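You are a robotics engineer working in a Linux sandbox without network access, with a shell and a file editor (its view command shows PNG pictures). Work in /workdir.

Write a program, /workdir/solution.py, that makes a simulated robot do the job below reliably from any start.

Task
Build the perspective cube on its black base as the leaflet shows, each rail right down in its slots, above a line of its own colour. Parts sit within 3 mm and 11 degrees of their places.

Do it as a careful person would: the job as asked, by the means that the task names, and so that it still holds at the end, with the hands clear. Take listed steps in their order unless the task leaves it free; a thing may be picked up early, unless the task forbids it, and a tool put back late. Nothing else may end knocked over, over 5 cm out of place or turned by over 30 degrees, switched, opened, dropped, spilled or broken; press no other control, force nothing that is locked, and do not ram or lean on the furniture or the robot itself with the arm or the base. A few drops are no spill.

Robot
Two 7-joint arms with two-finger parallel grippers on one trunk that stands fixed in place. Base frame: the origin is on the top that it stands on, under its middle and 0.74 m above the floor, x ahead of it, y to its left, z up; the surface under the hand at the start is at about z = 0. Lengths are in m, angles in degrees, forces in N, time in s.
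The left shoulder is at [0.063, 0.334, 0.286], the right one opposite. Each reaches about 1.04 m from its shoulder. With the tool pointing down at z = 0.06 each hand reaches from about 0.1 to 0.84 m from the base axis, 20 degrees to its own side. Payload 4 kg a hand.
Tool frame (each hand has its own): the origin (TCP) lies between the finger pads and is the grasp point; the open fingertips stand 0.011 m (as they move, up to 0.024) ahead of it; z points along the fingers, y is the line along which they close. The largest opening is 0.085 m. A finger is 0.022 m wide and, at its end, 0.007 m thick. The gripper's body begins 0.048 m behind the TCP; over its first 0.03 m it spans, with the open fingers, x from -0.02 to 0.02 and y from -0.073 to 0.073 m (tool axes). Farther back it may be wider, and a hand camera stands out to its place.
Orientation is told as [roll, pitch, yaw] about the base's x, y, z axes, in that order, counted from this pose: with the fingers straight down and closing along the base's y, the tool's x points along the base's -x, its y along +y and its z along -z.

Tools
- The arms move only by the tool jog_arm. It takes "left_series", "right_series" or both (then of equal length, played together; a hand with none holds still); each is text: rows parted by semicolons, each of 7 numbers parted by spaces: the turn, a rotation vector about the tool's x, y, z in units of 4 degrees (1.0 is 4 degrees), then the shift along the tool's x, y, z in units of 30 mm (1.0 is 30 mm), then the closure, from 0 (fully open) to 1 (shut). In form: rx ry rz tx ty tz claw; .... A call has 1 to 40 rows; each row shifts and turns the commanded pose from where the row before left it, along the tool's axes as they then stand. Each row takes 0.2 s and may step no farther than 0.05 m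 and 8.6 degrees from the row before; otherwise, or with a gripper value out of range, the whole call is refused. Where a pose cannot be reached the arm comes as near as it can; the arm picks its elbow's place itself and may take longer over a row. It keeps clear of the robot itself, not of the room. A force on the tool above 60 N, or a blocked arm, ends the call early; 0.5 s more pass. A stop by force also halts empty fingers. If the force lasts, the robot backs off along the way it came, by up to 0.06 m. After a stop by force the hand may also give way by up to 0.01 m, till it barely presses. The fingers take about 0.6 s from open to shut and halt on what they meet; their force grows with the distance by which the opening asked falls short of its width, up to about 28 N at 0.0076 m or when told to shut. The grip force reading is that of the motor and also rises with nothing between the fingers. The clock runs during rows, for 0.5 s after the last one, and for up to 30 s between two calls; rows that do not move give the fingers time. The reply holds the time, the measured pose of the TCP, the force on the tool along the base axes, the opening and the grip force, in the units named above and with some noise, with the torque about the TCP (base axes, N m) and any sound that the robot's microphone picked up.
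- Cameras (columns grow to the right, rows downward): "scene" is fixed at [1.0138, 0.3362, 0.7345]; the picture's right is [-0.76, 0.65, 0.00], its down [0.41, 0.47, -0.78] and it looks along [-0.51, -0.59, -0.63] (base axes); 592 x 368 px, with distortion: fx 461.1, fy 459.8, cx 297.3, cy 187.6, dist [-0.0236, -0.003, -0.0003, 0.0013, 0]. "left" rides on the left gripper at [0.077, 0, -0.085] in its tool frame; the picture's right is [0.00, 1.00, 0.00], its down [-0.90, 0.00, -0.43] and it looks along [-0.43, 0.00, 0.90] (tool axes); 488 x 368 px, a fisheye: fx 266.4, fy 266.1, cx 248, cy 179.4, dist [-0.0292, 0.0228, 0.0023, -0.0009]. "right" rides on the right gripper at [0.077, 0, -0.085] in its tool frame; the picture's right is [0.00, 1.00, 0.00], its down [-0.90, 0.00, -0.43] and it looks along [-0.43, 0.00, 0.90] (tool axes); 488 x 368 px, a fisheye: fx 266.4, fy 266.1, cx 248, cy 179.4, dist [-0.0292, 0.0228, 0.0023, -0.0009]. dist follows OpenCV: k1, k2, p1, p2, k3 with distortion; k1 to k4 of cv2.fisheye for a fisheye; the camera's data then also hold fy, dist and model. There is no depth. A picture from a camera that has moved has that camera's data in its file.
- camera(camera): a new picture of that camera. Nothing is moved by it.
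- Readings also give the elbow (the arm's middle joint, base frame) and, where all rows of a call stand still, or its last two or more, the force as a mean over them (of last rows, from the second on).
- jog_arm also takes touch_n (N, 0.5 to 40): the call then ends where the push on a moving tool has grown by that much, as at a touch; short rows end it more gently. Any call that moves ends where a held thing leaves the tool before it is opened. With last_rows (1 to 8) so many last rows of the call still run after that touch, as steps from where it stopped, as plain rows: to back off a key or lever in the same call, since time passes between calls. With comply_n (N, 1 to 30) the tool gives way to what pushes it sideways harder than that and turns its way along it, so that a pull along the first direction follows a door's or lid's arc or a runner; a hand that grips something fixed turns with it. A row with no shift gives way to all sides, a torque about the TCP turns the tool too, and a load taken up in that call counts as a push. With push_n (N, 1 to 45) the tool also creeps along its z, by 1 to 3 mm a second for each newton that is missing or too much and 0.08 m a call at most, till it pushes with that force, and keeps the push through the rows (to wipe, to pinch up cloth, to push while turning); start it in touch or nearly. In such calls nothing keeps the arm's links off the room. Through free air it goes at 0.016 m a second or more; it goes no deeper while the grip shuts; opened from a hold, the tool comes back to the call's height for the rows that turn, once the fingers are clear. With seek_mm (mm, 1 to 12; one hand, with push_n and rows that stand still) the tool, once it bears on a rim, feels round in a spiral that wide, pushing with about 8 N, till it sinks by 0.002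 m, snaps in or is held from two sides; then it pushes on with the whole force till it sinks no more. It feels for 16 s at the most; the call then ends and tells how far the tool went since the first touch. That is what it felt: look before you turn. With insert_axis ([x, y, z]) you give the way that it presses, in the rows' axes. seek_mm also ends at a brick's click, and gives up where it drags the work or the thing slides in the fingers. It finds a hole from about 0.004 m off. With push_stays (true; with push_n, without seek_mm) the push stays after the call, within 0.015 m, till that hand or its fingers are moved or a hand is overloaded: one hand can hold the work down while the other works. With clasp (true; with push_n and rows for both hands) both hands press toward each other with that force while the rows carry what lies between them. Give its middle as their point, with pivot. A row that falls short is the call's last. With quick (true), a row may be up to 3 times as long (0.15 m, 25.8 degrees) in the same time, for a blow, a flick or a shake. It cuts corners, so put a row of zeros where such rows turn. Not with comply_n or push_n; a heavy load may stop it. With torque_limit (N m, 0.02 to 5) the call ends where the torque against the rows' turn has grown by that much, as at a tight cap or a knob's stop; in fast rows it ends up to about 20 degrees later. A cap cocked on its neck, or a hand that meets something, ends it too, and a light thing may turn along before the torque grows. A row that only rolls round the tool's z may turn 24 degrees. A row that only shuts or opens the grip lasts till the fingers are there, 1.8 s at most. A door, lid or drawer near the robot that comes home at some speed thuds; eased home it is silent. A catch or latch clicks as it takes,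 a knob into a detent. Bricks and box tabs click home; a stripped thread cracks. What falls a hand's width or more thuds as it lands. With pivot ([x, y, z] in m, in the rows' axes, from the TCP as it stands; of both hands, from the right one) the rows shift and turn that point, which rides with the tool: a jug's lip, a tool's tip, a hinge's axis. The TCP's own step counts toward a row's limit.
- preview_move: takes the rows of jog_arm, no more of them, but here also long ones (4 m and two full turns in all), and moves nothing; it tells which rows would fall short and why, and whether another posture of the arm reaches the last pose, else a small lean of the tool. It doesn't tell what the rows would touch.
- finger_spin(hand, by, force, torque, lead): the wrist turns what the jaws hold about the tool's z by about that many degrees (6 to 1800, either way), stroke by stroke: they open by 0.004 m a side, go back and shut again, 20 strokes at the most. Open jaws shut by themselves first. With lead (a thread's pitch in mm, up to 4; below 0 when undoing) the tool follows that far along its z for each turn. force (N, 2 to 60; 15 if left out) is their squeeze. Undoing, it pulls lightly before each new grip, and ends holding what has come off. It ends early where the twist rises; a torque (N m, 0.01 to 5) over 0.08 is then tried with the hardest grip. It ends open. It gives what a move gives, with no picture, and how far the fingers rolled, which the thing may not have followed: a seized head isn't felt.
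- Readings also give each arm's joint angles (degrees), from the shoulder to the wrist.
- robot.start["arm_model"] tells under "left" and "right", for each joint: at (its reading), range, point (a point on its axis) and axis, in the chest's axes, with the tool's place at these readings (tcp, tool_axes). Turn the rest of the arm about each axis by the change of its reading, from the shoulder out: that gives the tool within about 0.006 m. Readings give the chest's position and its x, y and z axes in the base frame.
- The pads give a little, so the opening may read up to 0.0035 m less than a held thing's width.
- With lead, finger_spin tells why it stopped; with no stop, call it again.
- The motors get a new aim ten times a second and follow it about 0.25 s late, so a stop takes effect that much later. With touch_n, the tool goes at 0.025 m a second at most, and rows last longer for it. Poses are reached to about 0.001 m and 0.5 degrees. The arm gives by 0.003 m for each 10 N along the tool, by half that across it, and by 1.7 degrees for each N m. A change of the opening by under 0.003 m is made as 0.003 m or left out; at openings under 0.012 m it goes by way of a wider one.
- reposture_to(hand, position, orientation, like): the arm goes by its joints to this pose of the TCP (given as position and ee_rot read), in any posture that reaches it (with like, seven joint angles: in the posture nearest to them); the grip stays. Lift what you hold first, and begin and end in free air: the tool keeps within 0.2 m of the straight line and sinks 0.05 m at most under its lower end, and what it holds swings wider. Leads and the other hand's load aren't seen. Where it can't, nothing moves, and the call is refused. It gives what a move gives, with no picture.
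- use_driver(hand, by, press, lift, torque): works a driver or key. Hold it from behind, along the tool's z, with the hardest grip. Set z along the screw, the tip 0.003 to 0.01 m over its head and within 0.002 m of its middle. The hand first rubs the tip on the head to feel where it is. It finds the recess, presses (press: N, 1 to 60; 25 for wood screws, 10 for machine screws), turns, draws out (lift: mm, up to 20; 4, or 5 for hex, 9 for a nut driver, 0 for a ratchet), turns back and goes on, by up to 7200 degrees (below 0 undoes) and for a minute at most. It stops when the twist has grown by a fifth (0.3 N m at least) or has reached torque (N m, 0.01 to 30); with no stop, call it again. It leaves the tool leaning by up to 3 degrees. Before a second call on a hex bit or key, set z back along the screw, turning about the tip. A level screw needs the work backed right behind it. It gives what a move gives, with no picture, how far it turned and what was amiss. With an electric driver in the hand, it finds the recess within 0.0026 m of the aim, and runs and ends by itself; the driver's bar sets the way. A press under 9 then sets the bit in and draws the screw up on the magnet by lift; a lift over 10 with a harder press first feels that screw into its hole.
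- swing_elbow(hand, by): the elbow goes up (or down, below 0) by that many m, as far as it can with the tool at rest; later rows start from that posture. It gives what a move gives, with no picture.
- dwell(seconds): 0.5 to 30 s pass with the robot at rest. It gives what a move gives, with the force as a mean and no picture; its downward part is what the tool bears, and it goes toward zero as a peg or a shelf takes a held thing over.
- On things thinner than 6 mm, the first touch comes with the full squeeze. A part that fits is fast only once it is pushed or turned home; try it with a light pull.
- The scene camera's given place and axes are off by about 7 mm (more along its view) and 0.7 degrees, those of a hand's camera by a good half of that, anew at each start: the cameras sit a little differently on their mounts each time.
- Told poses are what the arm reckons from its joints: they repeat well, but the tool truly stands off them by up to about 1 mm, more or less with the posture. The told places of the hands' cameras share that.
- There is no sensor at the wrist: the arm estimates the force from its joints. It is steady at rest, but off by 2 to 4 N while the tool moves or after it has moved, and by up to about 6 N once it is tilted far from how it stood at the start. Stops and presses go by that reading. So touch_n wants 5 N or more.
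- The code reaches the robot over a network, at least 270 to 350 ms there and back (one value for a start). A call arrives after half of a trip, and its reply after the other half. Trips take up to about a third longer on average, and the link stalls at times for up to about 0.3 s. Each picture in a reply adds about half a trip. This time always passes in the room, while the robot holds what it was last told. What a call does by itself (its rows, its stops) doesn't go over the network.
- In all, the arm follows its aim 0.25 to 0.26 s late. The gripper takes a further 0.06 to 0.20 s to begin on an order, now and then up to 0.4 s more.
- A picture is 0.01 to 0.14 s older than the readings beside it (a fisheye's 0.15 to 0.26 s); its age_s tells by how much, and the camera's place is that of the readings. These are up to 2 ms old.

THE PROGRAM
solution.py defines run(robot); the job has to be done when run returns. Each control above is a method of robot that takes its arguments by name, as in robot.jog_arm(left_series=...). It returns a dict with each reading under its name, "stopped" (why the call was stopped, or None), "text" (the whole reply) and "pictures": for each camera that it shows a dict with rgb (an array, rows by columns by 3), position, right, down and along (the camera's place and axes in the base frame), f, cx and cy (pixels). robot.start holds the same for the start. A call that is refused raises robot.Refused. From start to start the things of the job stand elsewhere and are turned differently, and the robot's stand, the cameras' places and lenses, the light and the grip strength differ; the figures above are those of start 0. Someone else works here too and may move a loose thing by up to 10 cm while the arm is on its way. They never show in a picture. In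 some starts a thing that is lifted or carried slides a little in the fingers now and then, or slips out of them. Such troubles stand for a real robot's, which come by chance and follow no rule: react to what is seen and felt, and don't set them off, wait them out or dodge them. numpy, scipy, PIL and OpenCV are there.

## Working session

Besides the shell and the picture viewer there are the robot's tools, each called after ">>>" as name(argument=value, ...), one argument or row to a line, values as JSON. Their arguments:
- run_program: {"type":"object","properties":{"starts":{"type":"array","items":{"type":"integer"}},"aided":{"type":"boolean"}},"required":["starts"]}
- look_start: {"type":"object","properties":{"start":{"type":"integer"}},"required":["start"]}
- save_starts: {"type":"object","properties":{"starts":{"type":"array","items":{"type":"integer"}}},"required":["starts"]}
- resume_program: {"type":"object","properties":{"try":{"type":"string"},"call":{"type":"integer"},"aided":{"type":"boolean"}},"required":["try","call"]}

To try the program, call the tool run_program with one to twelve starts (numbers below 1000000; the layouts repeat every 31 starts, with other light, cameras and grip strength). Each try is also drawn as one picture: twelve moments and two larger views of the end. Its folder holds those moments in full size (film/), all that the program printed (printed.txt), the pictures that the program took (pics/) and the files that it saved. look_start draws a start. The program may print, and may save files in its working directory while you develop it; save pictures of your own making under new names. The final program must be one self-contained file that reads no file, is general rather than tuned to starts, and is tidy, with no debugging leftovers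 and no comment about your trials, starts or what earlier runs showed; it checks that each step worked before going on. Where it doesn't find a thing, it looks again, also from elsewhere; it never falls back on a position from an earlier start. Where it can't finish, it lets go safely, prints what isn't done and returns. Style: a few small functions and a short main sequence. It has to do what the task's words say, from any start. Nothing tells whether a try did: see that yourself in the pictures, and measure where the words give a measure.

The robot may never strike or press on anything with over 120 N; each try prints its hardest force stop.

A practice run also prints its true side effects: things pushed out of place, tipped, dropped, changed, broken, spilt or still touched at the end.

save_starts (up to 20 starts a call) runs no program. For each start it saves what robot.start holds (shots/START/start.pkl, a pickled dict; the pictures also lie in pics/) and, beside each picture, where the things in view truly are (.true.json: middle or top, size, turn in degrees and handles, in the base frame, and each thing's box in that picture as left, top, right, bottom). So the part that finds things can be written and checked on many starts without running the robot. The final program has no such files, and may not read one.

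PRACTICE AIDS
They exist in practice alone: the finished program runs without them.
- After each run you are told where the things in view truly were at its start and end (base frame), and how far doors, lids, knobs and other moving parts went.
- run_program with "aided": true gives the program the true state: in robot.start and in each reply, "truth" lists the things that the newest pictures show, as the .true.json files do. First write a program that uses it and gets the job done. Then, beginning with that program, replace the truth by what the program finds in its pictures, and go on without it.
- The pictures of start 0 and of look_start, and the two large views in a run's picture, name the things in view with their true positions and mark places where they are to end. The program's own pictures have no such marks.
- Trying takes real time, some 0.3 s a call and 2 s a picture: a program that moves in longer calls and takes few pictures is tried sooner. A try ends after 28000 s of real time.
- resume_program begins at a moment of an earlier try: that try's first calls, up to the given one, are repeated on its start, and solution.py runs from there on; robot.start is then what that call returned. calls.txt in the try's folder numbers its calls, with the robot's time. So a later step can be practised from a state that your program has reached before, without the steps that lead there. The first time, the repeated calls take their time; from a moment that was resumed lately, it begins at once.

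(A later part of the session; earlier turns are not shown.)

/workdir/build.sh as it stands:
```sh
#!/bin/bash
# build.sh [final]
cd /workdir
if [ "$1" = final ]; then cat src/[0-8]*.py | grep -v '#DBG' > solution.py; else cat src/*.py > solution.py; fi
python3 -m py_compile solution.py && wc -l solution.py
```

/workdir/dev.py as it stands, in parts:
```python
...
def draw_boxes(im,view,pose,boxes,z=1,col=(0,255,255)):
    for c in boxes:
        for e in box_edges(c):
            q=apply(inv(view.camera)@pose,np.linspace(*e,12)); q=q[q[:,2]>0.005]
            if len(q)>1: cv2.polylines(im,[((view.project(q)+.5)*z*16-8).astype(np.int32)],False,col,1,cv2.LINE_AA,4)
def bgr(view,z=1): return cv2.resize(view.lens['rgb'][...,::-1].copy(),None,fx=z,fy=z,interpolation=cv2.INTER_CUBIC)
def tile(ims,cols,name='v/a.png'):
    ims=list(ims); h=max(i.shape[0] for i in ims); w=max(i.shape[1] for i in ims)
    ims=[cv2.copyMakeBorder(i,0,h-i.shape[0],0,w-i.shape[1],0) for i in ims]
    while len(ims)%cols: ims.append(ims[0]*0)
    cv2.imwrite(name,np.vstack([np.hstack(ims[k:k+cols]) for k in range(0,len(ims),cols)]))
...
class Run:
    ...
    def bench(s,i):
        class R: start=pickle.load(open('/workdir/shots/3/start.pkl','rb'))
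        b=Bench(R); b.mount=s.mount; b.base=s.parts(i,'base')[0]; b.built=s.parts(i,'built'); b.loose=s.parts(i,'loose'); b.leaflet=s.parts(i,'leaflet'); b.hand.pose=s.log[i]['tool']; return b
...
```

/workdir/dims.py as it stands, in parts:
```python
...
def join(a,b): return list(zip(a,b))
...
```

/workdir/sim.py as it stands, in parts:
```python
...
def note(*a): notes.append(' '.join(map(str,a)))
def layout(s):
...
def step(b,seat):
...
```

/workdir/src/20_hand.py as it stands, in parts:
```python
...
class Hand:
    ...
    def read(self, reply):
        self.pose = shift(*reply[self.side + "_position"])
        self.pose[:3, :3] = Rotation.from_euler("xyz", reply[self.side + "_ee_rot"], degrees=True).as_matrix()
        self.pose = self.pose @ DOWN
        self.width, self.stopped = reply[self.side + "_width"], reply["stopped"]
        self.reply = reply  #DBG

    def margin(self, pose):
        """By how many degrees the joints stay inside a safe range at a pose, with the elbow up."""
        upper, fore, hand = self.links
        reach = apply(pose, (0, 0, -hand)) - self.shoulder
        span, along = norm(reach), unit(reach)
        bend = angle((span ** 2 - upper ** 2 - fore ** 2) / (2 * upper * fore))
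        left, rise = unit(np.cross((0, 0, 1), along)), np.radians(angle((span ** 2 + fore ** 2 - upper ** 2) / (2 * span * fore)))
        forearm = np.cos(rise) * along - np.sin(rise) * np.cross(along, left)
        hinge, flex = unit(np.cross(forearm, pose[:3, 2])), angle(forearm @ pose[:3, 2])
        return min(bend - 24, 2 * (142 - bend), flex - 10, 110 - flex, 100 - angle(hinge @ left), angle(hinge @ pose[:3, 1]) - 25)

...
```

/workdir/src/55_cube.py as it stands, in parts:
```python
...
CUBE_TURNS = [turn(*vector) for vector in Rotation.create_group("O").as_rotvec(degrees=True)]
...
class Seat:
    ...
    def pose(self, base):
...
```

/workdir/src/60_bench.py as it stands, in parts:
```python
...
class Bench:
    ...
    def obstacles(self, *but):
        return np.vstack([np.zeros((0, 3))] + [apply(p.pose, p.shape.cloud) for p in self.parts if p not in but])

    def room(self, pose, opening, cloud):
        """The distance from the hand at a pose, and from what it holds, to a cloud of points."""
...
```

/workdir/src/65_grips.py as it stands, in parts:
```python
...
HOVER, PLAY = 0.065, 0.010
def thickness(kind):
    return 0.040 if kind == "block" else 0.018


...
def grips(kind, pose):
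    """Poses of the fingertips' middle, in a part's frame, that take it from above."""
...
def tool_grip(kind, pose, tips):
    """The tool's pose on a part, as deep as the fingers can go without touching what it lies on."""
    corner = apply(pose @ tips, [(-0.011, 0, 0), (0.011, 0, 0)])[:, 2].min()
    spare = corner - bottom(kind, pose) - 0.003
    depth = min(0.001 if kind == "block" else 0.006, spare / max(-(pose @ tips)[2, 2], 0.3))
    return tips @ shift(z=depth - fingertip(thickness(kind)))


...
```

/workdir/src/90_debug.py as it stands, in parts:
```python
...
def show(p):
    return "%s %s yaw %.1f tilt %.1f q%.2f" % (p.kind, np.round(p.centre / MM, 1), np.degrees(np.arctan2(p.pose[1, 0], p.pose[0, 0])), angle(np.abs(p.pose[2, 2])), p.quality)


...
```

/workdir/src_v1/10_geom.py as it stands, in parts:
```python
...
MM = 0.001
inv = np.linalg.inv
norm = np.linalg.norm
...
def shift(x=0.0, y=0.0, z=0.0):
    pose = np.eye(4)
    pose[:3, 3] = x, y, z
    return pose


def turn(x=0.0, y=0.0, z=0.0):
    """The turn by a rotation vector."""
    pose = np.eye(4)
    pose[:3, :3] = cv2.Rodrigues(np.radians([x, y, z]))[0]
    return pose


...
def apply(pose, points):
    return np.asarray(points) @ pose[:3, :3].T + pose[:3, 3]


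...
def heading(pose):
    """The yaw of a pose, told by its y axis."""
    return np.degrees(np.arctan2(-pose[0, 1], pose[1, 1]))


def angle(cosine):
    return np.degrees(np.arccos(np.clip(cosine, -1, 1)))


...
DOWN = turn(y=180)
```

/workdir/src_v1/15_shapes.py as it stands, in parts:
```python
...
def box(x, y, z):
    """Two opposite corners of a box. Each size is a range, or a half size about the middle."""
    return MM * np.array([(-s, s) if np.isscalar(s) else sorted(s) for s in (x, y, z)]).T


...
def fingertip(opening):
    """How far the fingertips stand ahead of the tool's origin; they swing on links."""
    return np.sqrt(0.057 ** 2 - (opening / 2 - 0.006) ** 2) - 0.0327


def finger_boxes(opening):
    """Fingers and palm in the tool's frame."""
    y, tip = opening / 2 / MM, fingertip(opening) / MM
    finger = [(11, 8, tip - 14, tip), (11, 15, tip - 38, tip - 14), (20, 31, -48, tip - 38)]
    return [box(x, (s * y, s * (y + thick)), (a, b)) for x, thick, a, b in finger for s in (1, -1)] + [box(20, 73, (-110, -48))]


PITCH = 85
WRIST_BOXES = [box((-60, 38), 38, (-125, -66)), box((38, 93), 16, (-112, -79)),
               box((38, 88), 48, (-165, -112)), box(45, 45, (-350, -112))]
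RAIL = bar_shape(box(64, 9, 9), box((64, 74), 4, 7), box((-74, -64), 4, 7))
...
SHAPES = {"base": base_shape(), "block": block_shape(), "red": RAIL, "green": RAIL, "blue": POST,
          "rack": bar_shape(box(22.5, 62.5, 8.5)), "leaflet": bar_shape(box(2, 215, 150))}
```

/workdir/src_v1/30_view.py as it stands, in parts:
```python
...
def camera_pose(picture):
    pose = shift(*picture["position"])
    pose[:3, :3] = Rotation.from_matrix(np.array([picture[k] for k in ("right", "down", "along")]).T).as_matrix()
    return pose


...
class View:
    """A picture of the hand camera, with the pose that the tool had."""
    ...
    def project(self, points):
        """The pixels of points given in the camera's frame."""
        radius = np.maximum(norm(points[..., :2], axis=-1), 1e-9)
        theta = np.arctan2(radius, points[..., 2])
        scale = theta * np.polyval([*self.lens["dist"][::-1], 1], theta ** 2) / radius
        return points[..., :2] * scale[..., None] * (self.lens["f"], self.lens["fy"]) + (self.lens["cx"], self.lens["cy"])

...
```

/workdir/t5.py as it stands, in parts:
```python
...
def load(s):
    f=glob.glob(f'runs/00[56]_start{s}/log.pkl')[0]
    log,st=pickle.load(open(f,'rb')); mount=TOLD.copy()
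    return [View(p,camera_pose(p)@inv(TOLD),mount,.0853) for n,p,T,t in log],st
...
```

```bash
cd /workdir && cat > t17.py <<'EOF'
exec(open('sim.py').read().split("if __name__")[0])
def diag(b,kind,tg,cloud):
    for tips in grips(kind,tg):
        tool=tg@tool_grip(kind,tg,tips); poses=(tool, shift(z=0.03) @ tool, tool @ shift(z=-HOVER))
        m=[b.hand.margin(p) for p in poses]
        if min(m)>-12: print('  yaw %.0f pitch %.0f'%(heading(tool),np.degrees(np.arcsin(tool[2,0]))),'margin',np.round(m),'room',np.round([b.room(p,thickness(kind)+PLAY,cloud)/MM for p in poses]))
for s,n in ((7,7),(25,7),(4,7),(5,19)):
    b=layout(s)
    for seat in b.seats[:n]: step(b,seat)
    seat=b.seats[n]; print(s,seat.name,b.base.centre,b.hand.shoulder); diag(b,seat.kind,seat.pose(b.base),b.obstacles())
    if s==5:
        print([show(p) for p in b.loose]); p=b.loose[0]; diag(b,p.kind,p.pose,b.obstacles(p))
EOF
OMP_NUM_THREADS=1 python3 t17.py
```

```text
7 bottom red rail 2 [ 0.29 -0.32  0.03] [ 0.06 -0.34  0.29]
  yaw 90 pitch -38 margin [-8. -6.  8.] room [0. 1. 0.]
  yaw 90 pitch -45 margin [ 1.  2. 17.] room [0. 0. 0.]
  yaw -90 pitch -30 margin [-7. -4.  8.] room [14. 26.  6.]
  yaw -90 pitch -38 margin [ 3.  5. 19.] room [0. 1. 0.]
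  yaw -90 pitch -45 margin [13. 13. 29.] room [0. 0. 0.]
25 bottom red rail 2 [ 0.29 -0.32  0.03] [ 0.06 -0.34  0.29]
  yaw 90 pitch -38 margin [-7. -5.  8.] room [0. 1. 0.]
  yaw 90 pitch -45 margin [ 2.  2. 17.] room [0. 0. 0.]
  yaw -90 pitch -30 margin [-7. -4.  8.] room [14. 26.  6.]
  yaw -90 pitch -38 margin [ 3.  5. 19.] room [0. 1. 0.]
  yaw -90 pitch -45 margin [13. 13. 29.] room [0. 0. 0.]
4 bottom red rail 2 [ 0.34 -0.32  0.03] [ 0.06 -0.34  0.29]
  yaw 90 pitch -20 margin [-12.  -7.   1.] room [14. 44. 49.]
  yaw 90 pitch -30 margin [-4. -1. 10.] room [14. 26.  6.]
  yaw 90 pitch -38 margin [ 4.  6. 18.] room [0. 1. 0.]
  yaw 90 pitch -45 margin [12. 13. 26.] room [0. 0. 0.]
  yaw 90 pitch 20 margin [-6. -1.  8.] room [14. 44. 49.]
  yaw -90 pitch -20 margin [-5. -1.  8.] room [14. 44. 49.]
  yaw -90 pitch -30 margin [ 5.  7. 18.] room [14. 26.  6.]
  yaw -90 pitch -38 margin [14. 15. 28.] room [0. 1. 0.]
  yaw -90 pitch -45 margin [23. 23. 38.] room [0. 0. 0.]
  yaw -90 pitch 20 margin [-12.  -7.   1.] room [14. 44. 49.]
5 top red rail 2 [ 0.39 -0.32  0.03] [ 0.06 -0.34  0.29]
  yaw 90 pitch -0 margin [36. 44. 37.] room [47. 50. 50.]
  yaw 90 pitch -10 margin [36. 43. 36.] room [41. 50. 50.]
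  yaw 90 pitch -20 margin [36. 40. 32.] room [34. 50. 49.]
  yaw 90 pitch -30 margin [37. 35. 28.] room [26. 44. 39.]
  yaw 90 pitch -38 margin [36. 31. 24.] room [19. 38. 30.]
  yaw 90 pitch -45 margin [32. 27. 21.] room [12. 33. 22.]
  yaw 90 pitch 10 margin [38. 42. 35.] room [41. 50. 50.]
  yaw 90 pitch 20 margin [27. 30. 28.] room [34. 50. 49.]
  yaw 90 pitch 30 margin [16. 19. 17.] room [26. 44. 39.]
  yaw 90 pitch 45 margin [4. 7. 6.] room [ 4. 33. 22.]
  yaw 90 pitch 60 margin [-4. -2. -2.] room [ 0. 12.  8.]
  yaw -90 pitch -0 margin [36. 44. 37.] room [47. 50. 50.]
  yaw -90 pitch -10 margin [38. 42. 35.] room [41. 50. 50.]
  yaw -90 pitch -20 margin [40. 38. 31.] room [34. 50. 49.]
  yaw -90 pitch -30 margin [38. 32. 26.] room [26. 44. 39.]
  yaw -90 pitch -38 margin [33. 28. 22.] room [19. 38. 30.]
  yaw -90 pitch -45 margin [29. 24. 18.] room [12. 33. 22.]
  yaw -90 pitch 10 margin [36. 43. 36.] room [41. 50. 50.]
  yaw -90 pitch 20 margin [33. 36. 32.] room [34. 50. 49.]
  yaw -90 pitch 30 margin [20. 23. 21.] room [26. 44. 39.]
  yaw -90 pitch 45 margin [6. 9. 8.] room [ 4. 33. 22.]
  yaw -90 pitch 60 margin [-4. -1. -2.] room [ 0. 12.  8.]
['red [ 343. -542.   18.] yaw -92.0 tilt 0.0 q0.00']
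  yaw 88 pitch -0 margin [12. 18. 25.] room [ 0. 16. 50.]
  yaw 88 pitch -10 margin [23. 28. 35.] room [ 1. 17. 50.]
  yaw 88 pitch -20 margin [35. 40. 46.] room [ 0. 17. 47.]
  yaw 88 pitch -30 margin [47. 49. 42.] room [ 0. 17. 42.]
  yaw 88 pitch -38 margin [44. 40. 33.] room [ 0. 17. 37.]
  yaw 88 pitch -45 margin [36. 33. 25.] room [ 0. 17. 32.]
  yaw 88 pitch 10 margin [ 6. 12. 18.] room [ 0. 17. 23.]
  yaw 88 pitch 20 margin [10. 13. 19.] room [0. 2. 0.]
  yaw -92 pitch -0 margin [12. 18. 25.] room [ 0. 16. 27.]
  yaw -92 pitch -10 margin [ 6. 12. 18.] room [0. 0. 0.]
  yaw -92 pitch -20 margin [10. 13. 19.] room [0. 0. 0.]
  yaw -92 pitch -30 margin [12. 14. 15.] room [0. 0. 0.]
  yaw -92 pitch -38 margin [12. 12. 14.] room [0. 0. 0.]
  yaw -92 pitch -45 margin [13. 12. 16.] room [0. 0. 0.]
  yaw -92 pitch 10 margin [12. 14. 15.] room [ 1. 17. 50.]
  yaw -92 pitch 20 margin [3. 5. 6.] room [ 0. 17. 47.]
  yaw -92 pitch 30 margin [-3. -1.  0.] room [ 0. 17. 42.]
  yaw -92 pitch 45 margin [-7. -5. -4.] room [ 0. 17. 32.]
  yaw -92 pitch 60 margin [-8. -7. -5.] room [ 0. 16. 18.]
```

```bash
cd /workdir && python3 - <<'EOF'
import pickle,numpy as np
st=pickle.load(open('shots/7/start.pkl','rb'))
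m=st['arm_model']['right']
for k,v in m.items(): print(k,np.round(v,3).tolist())
EOF
ls runs/007_start3 runs/008_start3; cat runs/007_start3/printed.txt | head -50; cat runs/008_start3/printed.txt | head -20
```

```text
at [0.05, 7.41, 32.66, 95.21, -4.08, 78.54, -146.8]
range [[-175.0, 175.0], [-126.0, 126.0], [-175.0, 175.0], [2.0, 145.0], [-175.0, 175.0], [-117.0, 117.0], [-175.0, 175.0]]
point [[0.06, -0.33, -0.128], [0.06, -0.335, 0.0], [0.087, -0.342, 0.209], [0.118, -0.336, 0.417], [0.292, -0.443, 0.375], [0.379, -0.5, 0.354], [0.379, -0.499, 0.187]]
axis [[0.0, 0.0, 1.0], [-0.001, 1.0, 0.0], [-0.129, -0.0, -0.992], [0.534, 0.842, -0.07], [-0.82, 0.537, 0.198], [0.548, 0.837, 0.0], [-0.0, 0.0, 1.0]]
runs/007_start3:
calls.txt
film
film.png
log.pkl
pics
printed.txt
solution.py

runs/008_start3:
calls.txt
film
film.png
log.pkl
pics
printed.txt
solution.py
jog 17 {} off [0.16 0.3  0.5 ] [-0.2  0.  -0. ] w 85.1 F [1.5, 0.5, -2.9] J [ 12   7  33  83  -4  91 125] None
jog 5 {} off [-0.4  0.1  0.2] [0. 0. 0.] w 85.1 F [0.1, 0.8, -0.3] J [ -14   25   31   72  -13   86 -137] None
jog 10 {} off [ 0.6   0.1  -0.37] [0.07 0.3  0.19] w 85.1 F [1.3, 4.6, -0.1] J [ 14  14  30  96 -54  92 115] None
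jog 26 {} off [0.2 0.1 0.1] [ 0.  -0.1  0.1] w 85.1 F [-0.8, 0.1, 0.1] J [ 20  21 -15  78   5  83 -35] None
jog 15 {} off [-0.2  0.3 -0.2] [-0.2 -0.   0.1] w 85.1 F [-1.5, 0.0, 0.0] J [  8  23 -34  77  13  83  48] None
jog 21 {} off [ 0.14 -0.14  0.5 ] [-0.1  0.  -0.1] w 85.1 F [0.3, 0.2, 0.9] J [ 26  20  -6  78   2  82 -77] None
jog 10 {} off [ 0.5  0.1 -0.1] [ 0.1 -0.1  0.2] w 85.1 F [0.4, 0.0, 0.7] J [ -1   1  -6 107   0  72  -6] None
jog 16 {} off [-0.83 -0.2   1.16] [-0.3   0.   -0.17] w 85.1 F [1.1, -0.4, -3.1] J [ 18   9 -24 125  28  70  34] None
jog 7 {} off [ 0.21 -0.4  -0.83] [-0.   -0.1  -0.17] w 85.1 F [0.6, 0.1, -0.9] J [ 29  19 -27 142  31  53   8] None
-30 0.30543553547693136 -6.783557693213822
every row is in reach
jog 7 {} off [ 0.11  0.3  -0.18] [0.12 0.2  0.16] w 85.1 F [-0.4, -1.6, -1.7] J [ 22  14 -24 123  30  75  26] None
jog 7 {} off [-0.61  0.5   0.71] [ 0.1 -0.2  0. ] w 85.1 F [-0.8, 0.8, -0.2] J [ 34  25 -26 139  33  57   1] None
-36 5.633393781384598 0.5822096535947026
every row is in reach
jog 7 {} off [-0.35 -1.2  -0.45] [-0.07  0.2  -0.07] w 85.1 F [-0.6, 1.2, -3.7] J [ 27  19 -24 122  32  79  20] None
jog 7 {} off [0.19 0.2  0.15] [-0.07 -0.   -0.07] w 85.1 F [2.3, 1.0, -1.2] J [ 39  30 -26 136  33  62  -4] None
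-42 11.301261482036523 8.25226902595
every row is in reach
jog 17 {} off [0.16 0.3  0.5 ] [-0.2  0.  -0. ] w 85.1 F [1.5, 0.5, -2.9] J [ 12   7  33  83  -4  91 125] None
jog 5 {} off [ 0.3  0.2 -0.1] [0.  0.  0.1] w 85.1 F [0.3, 0.5, -0.6] J [ -14   25   31   72  -13   86 -137] None
jog 26 {} off [-0.4  0.6 -0.7] [-0.1  0.1  0.2] w 85.1 F [0.3, -2.0, 0.1] J [-2 12 -8 94  2 74 -6] None
jog 15 {} off [ 0.41 -0.6  -0.04] [ 0.19 -0.1  -0.07] w 85.1 F [1.9, 5.8, 0.2] J [ 15  29  16 115 -83  80 142] None
jog 8 {} off [-0.8 -0.4  0.4] [ 0.1 -0.  -0.2] w 85.1 F [-0.5, 1.0, 1.4] J [ 11  25 -10 107   6  48 -24] None
jog 15 {} off [-0.6  0.4 -0.1] [-0.1 -0.1  0.2] w 85.1 F [0.3, -0.6, -0.3] J [ -6  29 -35 106  21  51  51] None
jog 21 {} off [ 0.35 -0.92  0.4 ] [ 0.1 -0.2 -0.2] w 85.1 F [-0.6, 0.8, 1.0] J [ 19  25   1 107  -1  48 -62] NoneTraceback (most recent call last):
  File "<stdin>", line 4, in <module>
    return _wrapfunc(a, 'round', decimals=decimals, out=out)
    return _wrapit(obj, method, *args, **kwds)
    result = getattr(arr, method)(*args, **kwds)
numpy._core._exceptions._UFuncOutputCastingError: Cannot cast ufunc 'multiply' output from dtype('float64') to dtype('bool') with casting rule 'same_kind'
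```

```bash
cd /workdir && cat > t18.py <<'EOF'
exec(open('sim.py').read().split("if __name__")[0])
b=layout(7)
for seat in b.seats[:7]: step(b,seat)
seat=b.seats[7]; tg=seat.pose(b.base); cloud=b.obstacles()
for pitch in (-24,-27,-30,-33,-36):
  row=[]
  for off in (-10,0,10,20,30):
    tips=turn(z=0)@shift(-off*MM)@turn(y=pitch)@DOWN
    tool=tg@tool_grip('red',tg,tips)
    row.append('%5.1f|%4.1f'%(b.hand.margin(tool),b.room(tool,.018+PLAY,cloud)/MM))
  print(pitch,round(heading(tool)),'  '.join(row))
EOF
OMP_NUM_THREADS=1 python3 t18.py; grep -l WRIST t*.py; ls runs/007_start3/pics runs/007_start3/film
```

```text
-24 -90 -16.8|14.5  -14.3|14.5  -11.7|14.5   -9.0|12.9   -6.2| 3.8
-27 -90 -13.4|14.4  -10.8|14.4   -8.0|12.3   -5.2| 3.4   -2.3| 0.0
-30 -90  -9.9|14.4   -7.1|13.8   -4.2| 5.1   -1.3| 0.0    1.6| 0.0
-33 -90  -6.2|14.2   -3.3| 4.2   -0.3| 0.0    2.6| 0.0    5.7| 0.0
-36 -90  -2.4| 8.3    0.6| 0.0    3.6| 0.0    6.7| 0.0    9.8| 0.0
runs/007_start3/film:
00_0s.png
01_6s.png
02_6s.png
03_15s.png
04_25s.png
05_25s.png
06_32s.png
07_32s.png
08_40s.png
09_45s.png
10_45s.png
11_45s.png

runs/007_start3/pics:
000_left.json
000_left.png
000_right.json
000_right.png
000_scene.json
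000_scene.png
007_left.json
007_left.png
009_left.json
009_left.png
012_left.json
012_left.png
```

```bash
cd /workdir && sed -i 's/(-24,-27,-30,-33,-36)/(-30,-33,-36,-39,-42,-45)/; s/(-10,0,10,20,30)/(-35,-28,-21,-14,-7,0,7)/' t18.py && OMP_NUM_THREADS=1 python3 t18.py; sed -n '/^def run/,$p' runs/007_start3/solution.py | head -40; cat t11.py | head -30
```

```text
-30 -90 -16.7|14.5  -14.8|14.4  -12.9|14.7  -11.0|15.1   -9.1|14.6   -7.1|13.8   -5.1| 7.7
-33 -90 -13.2|14.5  -11.3|14.4   -9.3|14.6   -7.3|15.1   -5.3|11.2   -3.3| 4.2   -1.2| 0.0
-36 -90  -9.7|10.1   -7.7|10.0   -5.6|13.7   -3.6|12.3   -1.5| 5.3    0.6| 0.0    2.7| 0.0
-39 -90  -6.0| 3.3   -3.9| 5.3   -1.8| 9.7    0.3| 6.8    2.4| 0.0    4.6| 0.0    6.7| 0.0
-42 -90  -2.1| 0.0   -0.0| 1.3    2.1| 6.0    4.3| 2.0    6.4| 0.0    8.6| 0.0   10.8| 0.0
-45 -90   1.8| 0.0    3.9| 0.0    6.1| 2.6    8.3| 0.0   10.5| 0.0   12.7| 0.0   14.9| 0.0
def run(robot):
    h=Hand(robot,'right'); l=Hand(robot,'left'); log=[]
    def snap(n,c):
        r=robot.camera(camera=c); log.append((n,r['pictures'][c],h.pose.copy()))
    l.move(l.from_polar(15,0.36,0.4,60))
    h.move(shift(z=0.33-h.pose[2,3])@h.pose)
    l.move(shift(0.45,0.16,0.40)@turn(z=90)@turn(y=50)@DOWN)
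    for yaw in (180,270,135):
        h.move(shift(0.45,-0.10,0.33)@turn(z=yaw)@DOWN); snap(yaw,'left')
    pickle.dump(log,open('log.pkl','wb'))
    # near rail reach
    h.move(shift(0.36,-0.3,0.3)@turn(z=180)@DOWN)
    for pitch in (-30,-36,-42):
        T=shift(.205,-.317,.048)@turn(z=270)@turn(y=pitch)@DOWN@shift(z=-.024)
        h.move(shift(0.08,0,.15)@T)
        try: h.move(shift(z=.06)@T)
        except Setback as e: print(e)
        print(pitch,h.margin(shift(z=.06)@T),h.margin(T))
        print(robot.preview_move(right_series=" ".join("%.5f" % v for v in (0,0,0,*(inv(h.pose)@T)[:3,3]/.03,0)))['text'])
exec(open('dev.py').read())
r=Run('009'); print(len(r.log),len(r.files))
b=r.bench(len(r.log)-1); V=[r.view(i) for i in range(10)]
b.clutter=find_clutter(V,r.parts(15))
p=b.loose[0]; print(show(p))
d=distances(b.clutter,p.pose,p.shape.boxes); print(b.clutter[d<.02]*1e3)
seat=leaflet_order()[-1]; T=b.base.pose@seat.on_base
print([round(float(strain(b,'red',T@tool_grip('red',T,t),b.obstacles())),1) for t in grips('red')])
print([round(float(strain(b,'red',p.pose@tool_grip('red',p.pose,t),b.obstacles(p))),1) for t in grips('red')])
idx=[i for i in range(len(r.log)) if r.after(i).startswith('hold')]
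ims=[]
for i in [idx[k] for k in (0,4,7,8,12,16)]:
    v=r.view(i); ims.append(bgr(v,1.3))
tile(ims,3)
```

```bash
cd /workdir && cat > t19.py <<'EOF'
exec(open('dev.py').read())
log=pickle.load(open('runs/007_start3/log.pkl','rb')); ims=[]
for n,p,T in log:
    v=View(p,camera_pose(p),np.eye(4),.0853); z=3; im=bgr(v,z); raw=im.copy()
    draw_boxes(im,v,T,WRIST_BOXES+finger_boxes(.0853),z)
    c=(v.project(apply(inv(v.camera)@T,[(0,0,-.11)]))[0]*z).astype(int)
    crop=lambda a:a[max(c[1]-330,0):c[1]+300,max(c[0]-280,0):c[0]+280]
    ims+=[crop(raw),crop(im)]
tile(ims[0::2]+ims[1::2],3)
EOF
python3 t19.py
```

```text
(no output)
```

View /workdir/v/a.png

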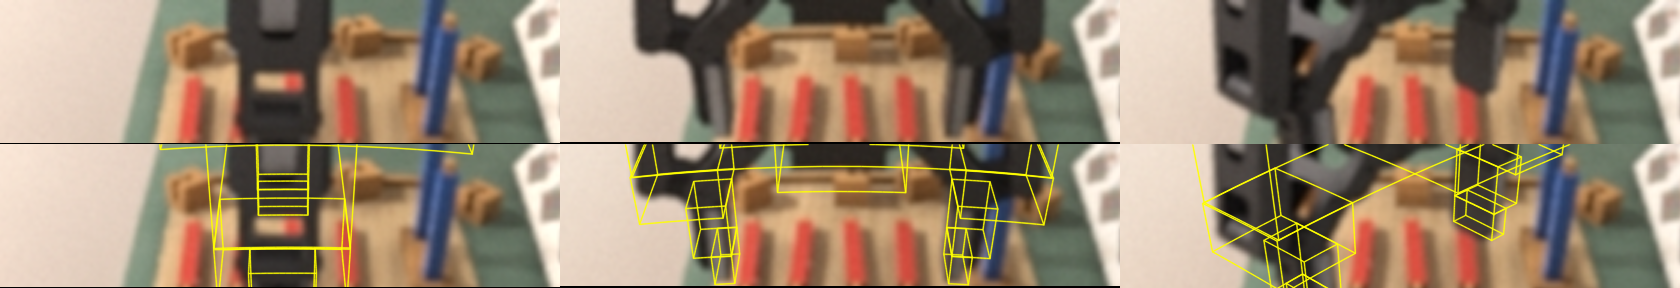

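```bash
cd /workdir && sed -i 's/007_start3/008_start3/; s/z=3;/z=2.5;/; s/-.11)/-.12)/' t19.py && python3 t19.py
```

```text
(no output)
```

View /workdir/v/a.png

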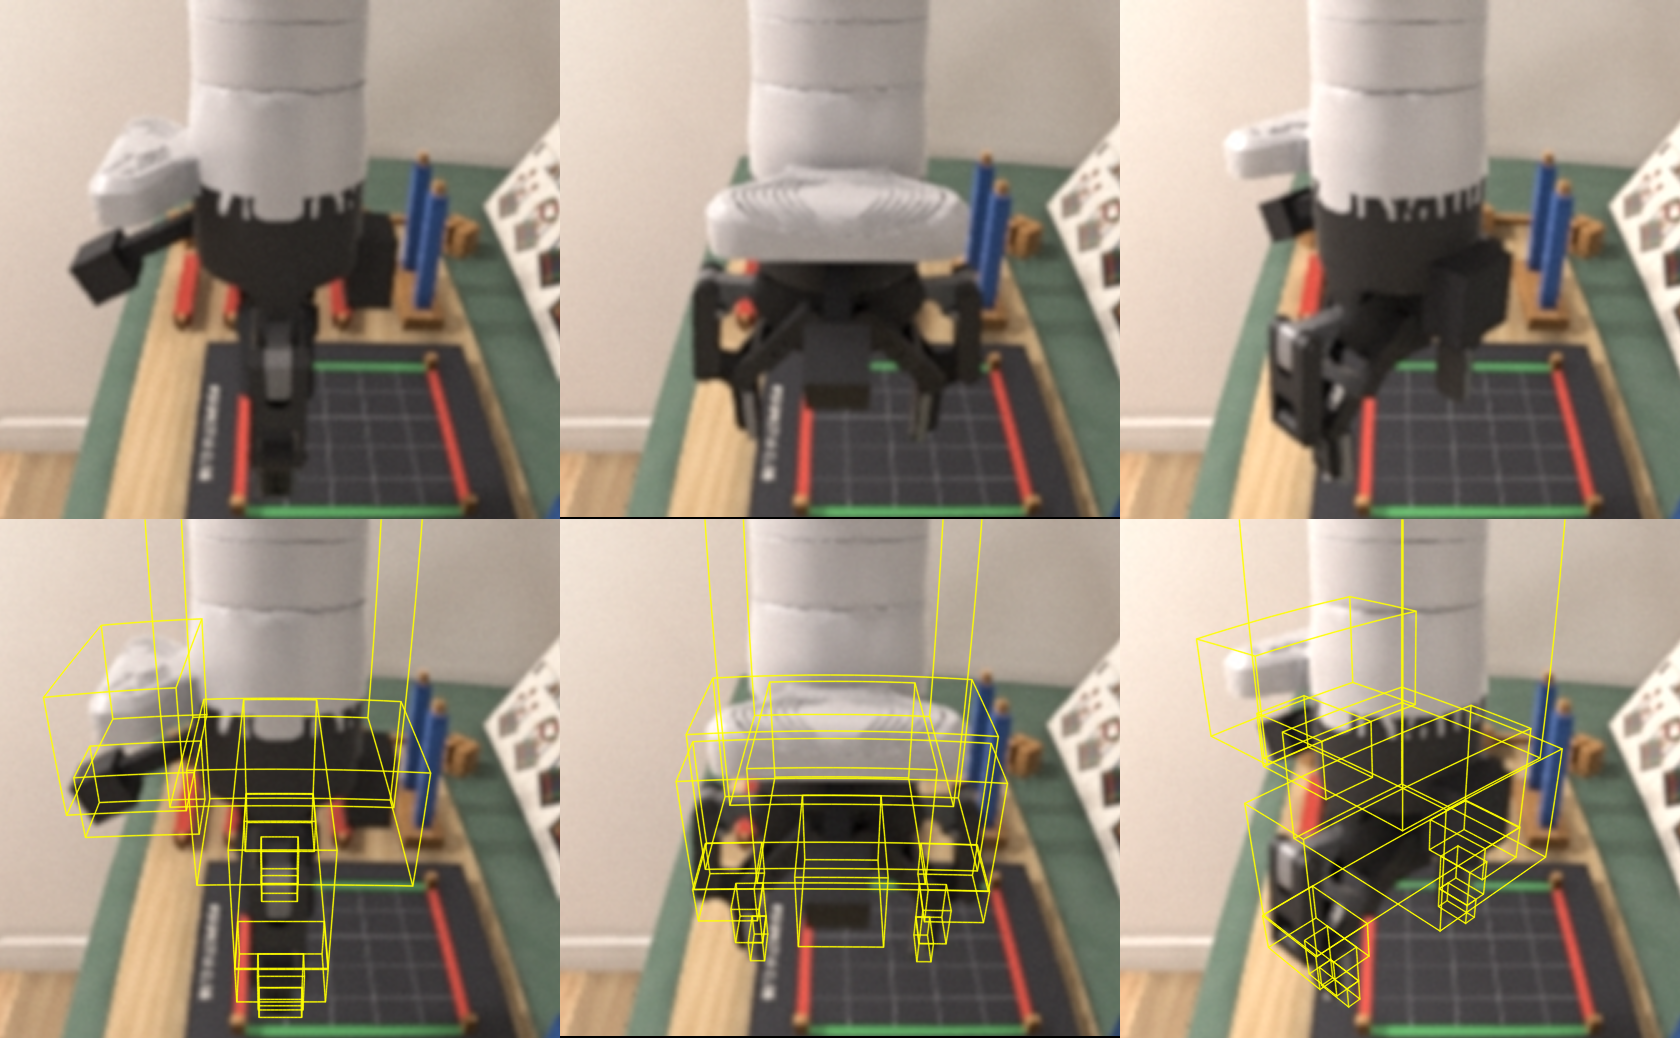

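```bash
cd /workdir && python3 - <<'EOF'
p='src/15_shapes.py'; s=open(p).read()
s=s.replace('''WRIST_BOXES = [box((-60, 38), 38, (-125, -66)), box((38, 93), 16, (-112, -79)),
               box((38, 88), 48, (-165, -112)), box(45, 45, (-350, -112))]''','''WRIST_BOXES = [box((-60, 38), 38, (-125, -66)), box((38, 93), 16, (-112, -79)), box((38, 82), 47, (-157, -112)),
               box((38, 66), 47, (-172, -157)), box(45, 45, (-350, -112))]''')
open(p,'w').write(s)
p='src/20_hand.py'; s=open(p).read()
s=s.replace("2 * (142 - bend)","2 * (143 - bend)")
open(p,'w').write(s)
EOF
cat > src/65_grips.py <<'EOF'


# ---------------------------------------------------------------- choosing a part and a grip

HOVER, PLAY = 0.065, 0.010


def thickness(kind):
    return 0.040 if kind == "block" else 0.018


def bottom(kind, pose):
    return apply(pose, SHAPES[kind].cloud)[:, 2].min()


def grips(kind, pose):
    """Poses of the tool on a part, in its frame, that take it from above; each with what speaks against it."""
    upright = max(CUBE_TURNS, key=lambda way: (pose @ way)[2, 2])
    half = np.abs(upright[:3, :3].T) @ SHAPES[kind].half
    height, depth = 0.035 * (half[2] > 0.05), (0.001 if kind == "block" else 0.006) - fingertip(thickness(kind))
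    return [(60 * abs(along) + 300 * shallow,
             upright @ turn(z=yaw) @ shift(along, 0, height) @ turn(y=pitch) @ DOWN @ shift(z=depth - shallow))
            for yaw in (0, 90, 180, 270) if half[1 - yaw // 90 % 2] < 0.03
            for pitch in (0, -10, -20, -30, -35, -40, -45, 10, 20, 30, 45, 60)
            for along in ((0, -0.015, 0.015) if half[yaw // 90 % 2] > 0.05 else (0,)) for shallow in (0, 0.005)]


def off_the_floor(kind, pose, grip):
    """The grip, drawn back until the fingertips clear what the part lies on."""
    tips = apply(pose @ grip, [(x, 0, fingertip(thickness(kind))) for x in (-0.011, 0.011)])
    lack = max(bottom(kind, pose) + 0.003 - tips[:, 2].min(), 0)
    return grip @ shift(z=-lack / max(-(pose @ grip)[2, 2], 0.3))


def strain(bench, kind, tool, hover, cloud):
    """How awkward it is to come from a hovering pose and work at a tool pose; infinite if it can't be done."""
    tilt, poses = angle(-tool[2, 2]), (tool, shift(z=0.03) @ tool, hover)
    if tilt > 62 or abs(tool[2, 1]) > 0.5:
        return np.inf
    margin = min(map(bench.hand.margin, poses))
    room = min(bench.room(pose, thickness(kind) + PLAY, cloud) for pose in poses) if margin > 0 else 0
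    if room < 0.001:
        return np.inf
    return tilt / 10 + tool[2, 0] + 2 * max(0, 1 - margin / 20) ** 2 + 8 * max(0, 1 - room / 0.02) ** 2


def choose(bench, kind, target, ways):
    """The loose part that is easiest to bring to a target pose, one of the ways round, and the grip for it."""
    cloud, best, choice = bench.obstacles(), np.inf, None
    sets = [(cost + strain(bench, kind, target @ grip, shift(z=HOVER) @ target @ grip, cloud), grip)
            for cost, grip in grips(kind, target)]
    for part in [part for part in bench.loose if part.kind == kind]:
        cloud = bench.obstacles(part)
        for (cost, grip), way in product(sorted(sets, key=lambda entry: entry[0]), ways):
            cost += 3 * norm(part.centre - target[:3, 3]) + part.misses
            if cost < best:
                grip = off_the_floor(kind, part.pose @ way, grip)
                tool = part.pose @ way @ grip
                cost += strain(bench, kind, tool, tool @ shift(z=-HOVER), cloud)
                if cost < best:
                    best, choice = cost, (part, way, grip)
    if choice:  #DBG
        note("chose", show(choice[0]), "cost %.1f" % best, "pitch %.0f" % np.degrees(np.arcsin((target @ choice[2])[2, 0])), "yaw %.0f" % heading(target @ choice[2]), "tips", apply(choice[2], (0, 0, fingertip(thickness(kind)))) / MM)  #DBG
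    return choice
EOF
(OMP_NUM_THREADS=1 python3 sim.py $(seq 0 15) > v/o1.txt 2>&1 &  OMP_NUM_THREADS=1 python3 sim.py $(seq 16 30) > v/o2.txt 2>&1; wait); cat v/o1.txt v/o2.txt | sed 's/\/-0//g'
```

```text
0 x0.39 2.2 0.9 0.9 1.2 1.9 1.4 1.6 2.6 0.3 0.8 0.6 0.6 1.1 1.0 1.0 1.0 1.1 0.9 1.2 1.2 9s
1 x0.34 3.8/-10 0.8 0.8 2.2 2.3 1.5 1.6 6.5/-10 0.9 1.0 0.8 1.5 1.1 1.5 1.1 3.5 1.1 0.9 0.9 1.7 9s
2 x0.39 1.8 0.8 0.8 1.4 1.9 1.4 1.6 3.1 0.3 0.8 0.6 0.6 1.1 1.0 1.0 1.0 1.1 0.9 1.2 1.0 10s
3 x0.39 1.9 0.9 0.8 1.6 1.9 1.4 1.6 3.1 0.3 0.8 0.6 0.6 1.3 1.6 1.2 4.9 1.1 0.9 1.2 1.0 9s
4 x0.34 3.4/-10 0.9 0.8 2.9/-10 2.3 1.7 1.6 8.9/-20 0.5 0.8 0.6 0.6 1.0 1.1 1.1 1.1 1.2 0.9 0.9 1.3 9s
5 x0.39 1.9 0.9 0.8 1.4 1.9 1.4 1.6 2.9 0.3 0.8 0.6 0.6 1.1 1.1 1.1 1.4 1.1 0.9 0.9 8.2 10s
6 x0.39 2.0 1.0 0.8 1.4 1.9 1.4 1.6 3.3 0.3 0.8 0.6 0.6 1.0 1.0 1.0 0.9 1.1 0.9 1.2 1.0 9s
7 x0.29 5.6/-20 1.0 0.9 4.8/-20 3.8 2.4 1.8 13.3/-35 2.0 1.0 0.8 2.4 1.1 1.1 1.1 1.5 1.5 1.2 1.0 9.9 9s
8 x0.39 2.0 0.8 0.8 1.4 1.9 1.4 1.6 3.3 0.3 0.8 0.6 0.6 1.0 1.0 1.0 1.1 1.1 0.9 1.2 1.0 9s
9 x0.39 1.9 0.9 0.9 1.4 1.9 1.4 1.6 3.2 0.3 0.8 0.6 0.6 1.1 1.0 1.1 1.3 1.1 0.9 1.2 1.0 9s
10 x0.29 5.2/-20 1.0 0.9 4.9/-20 3.8 2.4 1.8 13.3/-35 2.0 1.0 0.8 2.3 1.1 1.1 1.1 3.6 1.5 1.2 1.0 1.9 8s
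11 x0.34 3.7/-10 0.9 0.8 2.2 2.3 1.5 1.6 6.4/-10 0.9 1.0 0.8 1.4 1.0 1.3 1.1 1.3 1.1 0.9 0.9 1.7 9s
12 x0.39 1.8 0.8 0.9 1.4 1.9 1.4 1.6 3.1 0.3 0.8 0.6 0.6 1.0 1.0 1.1 1.7 1.1 0.9 1.2 1.0 9s
13 x0.39 1.9 0.9 0.8 1.5 1.9 1.4 1.6 3.1 0.3 0.8 0.6 0.6 1.0 1.5 2.5 1.1 1.1 0.9 1.2 1.0 9s
14 x0.39 2.0 0.9 0.8 1.5 1.9 1.4 1.6 3.1 0.3 0.8 0.6 0.6 1.2 1.5 1.2 2.6 1.1 0.9 0.9 2.6 9s
15 x0.29 5.0/-20 0.9 0.9 4.7/-20 3.5 2.3 1.8 12.2/-35 1.8 1.0 0.8 2.1 1.1 1.0 1.1 1.4 1.5 1.2 0.9 1.8 8s
16 x0.29 5.1/-20 1.0 0.9 5.1/-20 3.7 2.3 1.8 12.2/-35 1.9 1.0 0.8 2.3 1.0 1.1 1.1 1.3 1.5 1.2 1.0 1.8 8s
17 x0.29 5.1/-20 1.0 1.0 5.2/-20 3.7 2.3 1.8 12.2/-35 1.9 1.0 0.8 2.3 1.0 1.5 1.1 4.5 1.5 1.2 1.0 1.8 8s
18 x0.34 3.9/-10 0.9 0.8 2.2 2.3 1.5 1.6 6.5/-10 0.9 1.0 0.8 1.5 1.1 1.3 1.0 1.1 1.1 0.9 0.9 1.7 9s
19 x0.39 1.9 0.9 0.9 1.4 1.9 1.4 1.6 3.1 0.3 0.8 0.6 0.6 1.0 1.0 1.1 1.1 1.1 0.9 1.2 1.0 9s
20 x0.39 1.9 0.8 0.8 1.7 1.9 1.4 1.6 3.2 0.3 0.8 0.6 0.6 1.1 1.1 1.1 0.9 1.1 0.9 1.2 1.0 9s
21 x0.29 5.8/-20 0.9 0.9 5.0/-20 3.8 2.4 1.8 13.4/-35 2.0 1.0 0.8 2.3 1.1 1.1 1.1 1.5 1.5 1.2 1.5 1.9 9s
22 x0.34 3.7/-10 1.4 0.9 2.2 2.3 1.5 1.6 6.5/-10 0.9 1.0 0.8 1.5 1.2 1.5 1.5 1.6 1.1 0.9 0.9 1.7 9s
23 x0.39 1.9 0.9 0.8 1.4 1.9 1.4 1.6 3.1 0.3 0.8 0.6 0.6 1.1 1.0 1.0 1.0 1.1 0.9 1.2 1.0 9s
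24 x0.29 5.0/-20 0.9 1.0 4.9/-20 3.6 2.3 1.8 12.2/-35 1.9 1.0 0.8 2.2 1.0 1.1 1.2 1.1 1.5 1.2 0.9 1.8 8s
25 x0.29 5.4/-20 1.0 1.0 4.9/-20 3.7 2.3 1.8 13.2/-35 1.9 1.0 0.8 2.3 1.0 1.1 1.4 1.5 1.5 1.2 1.5 1.9 8s
26 x0.39 1.9 0.8 0.8 1.4 1.9 1.4 1.6 3.1 0.3 0.8 0.6 0.6 1.1 1.1 1.1 1.0 1.1 0.9 1.2 1.0 9s
27 x0.29 5.4/-20 1.0 0.9 4.8/-20 3.9 2.7 1.8 13.5/-35 2.0 1.1 0.8 2.4 1.1 1.5 2.4 3.0 1.5 1.2 1.5 1.9 8s
28 x0.39 1.9 0.9 0.9 1.5 1.9 1.4 1.6 3.2 0.3 0.8 0.6 0.6 1.1 1.1 1.1 1.2 1.1 0.9 1.2 1.0 9s
29 x0.39 1.8 0.9 0.9 1.4 1.9 1.4 1.6 3.1 0.3 0.8 0.6 0.6 1.1 1.1 1.1 1.1 1.1 0.9 1.2 1.0 9s
30 x0.39 1.9 0.9 0.8 1.5 1.9 1.4 1.6 3.1 0.3 0.8 0.6 0.6 1.2 1.3 1.1 1.0 1.1 0.9 1.2 1.0 8s
```

```bash
cd /workdir && ./build.sh
```

```text
989 solution.py
```

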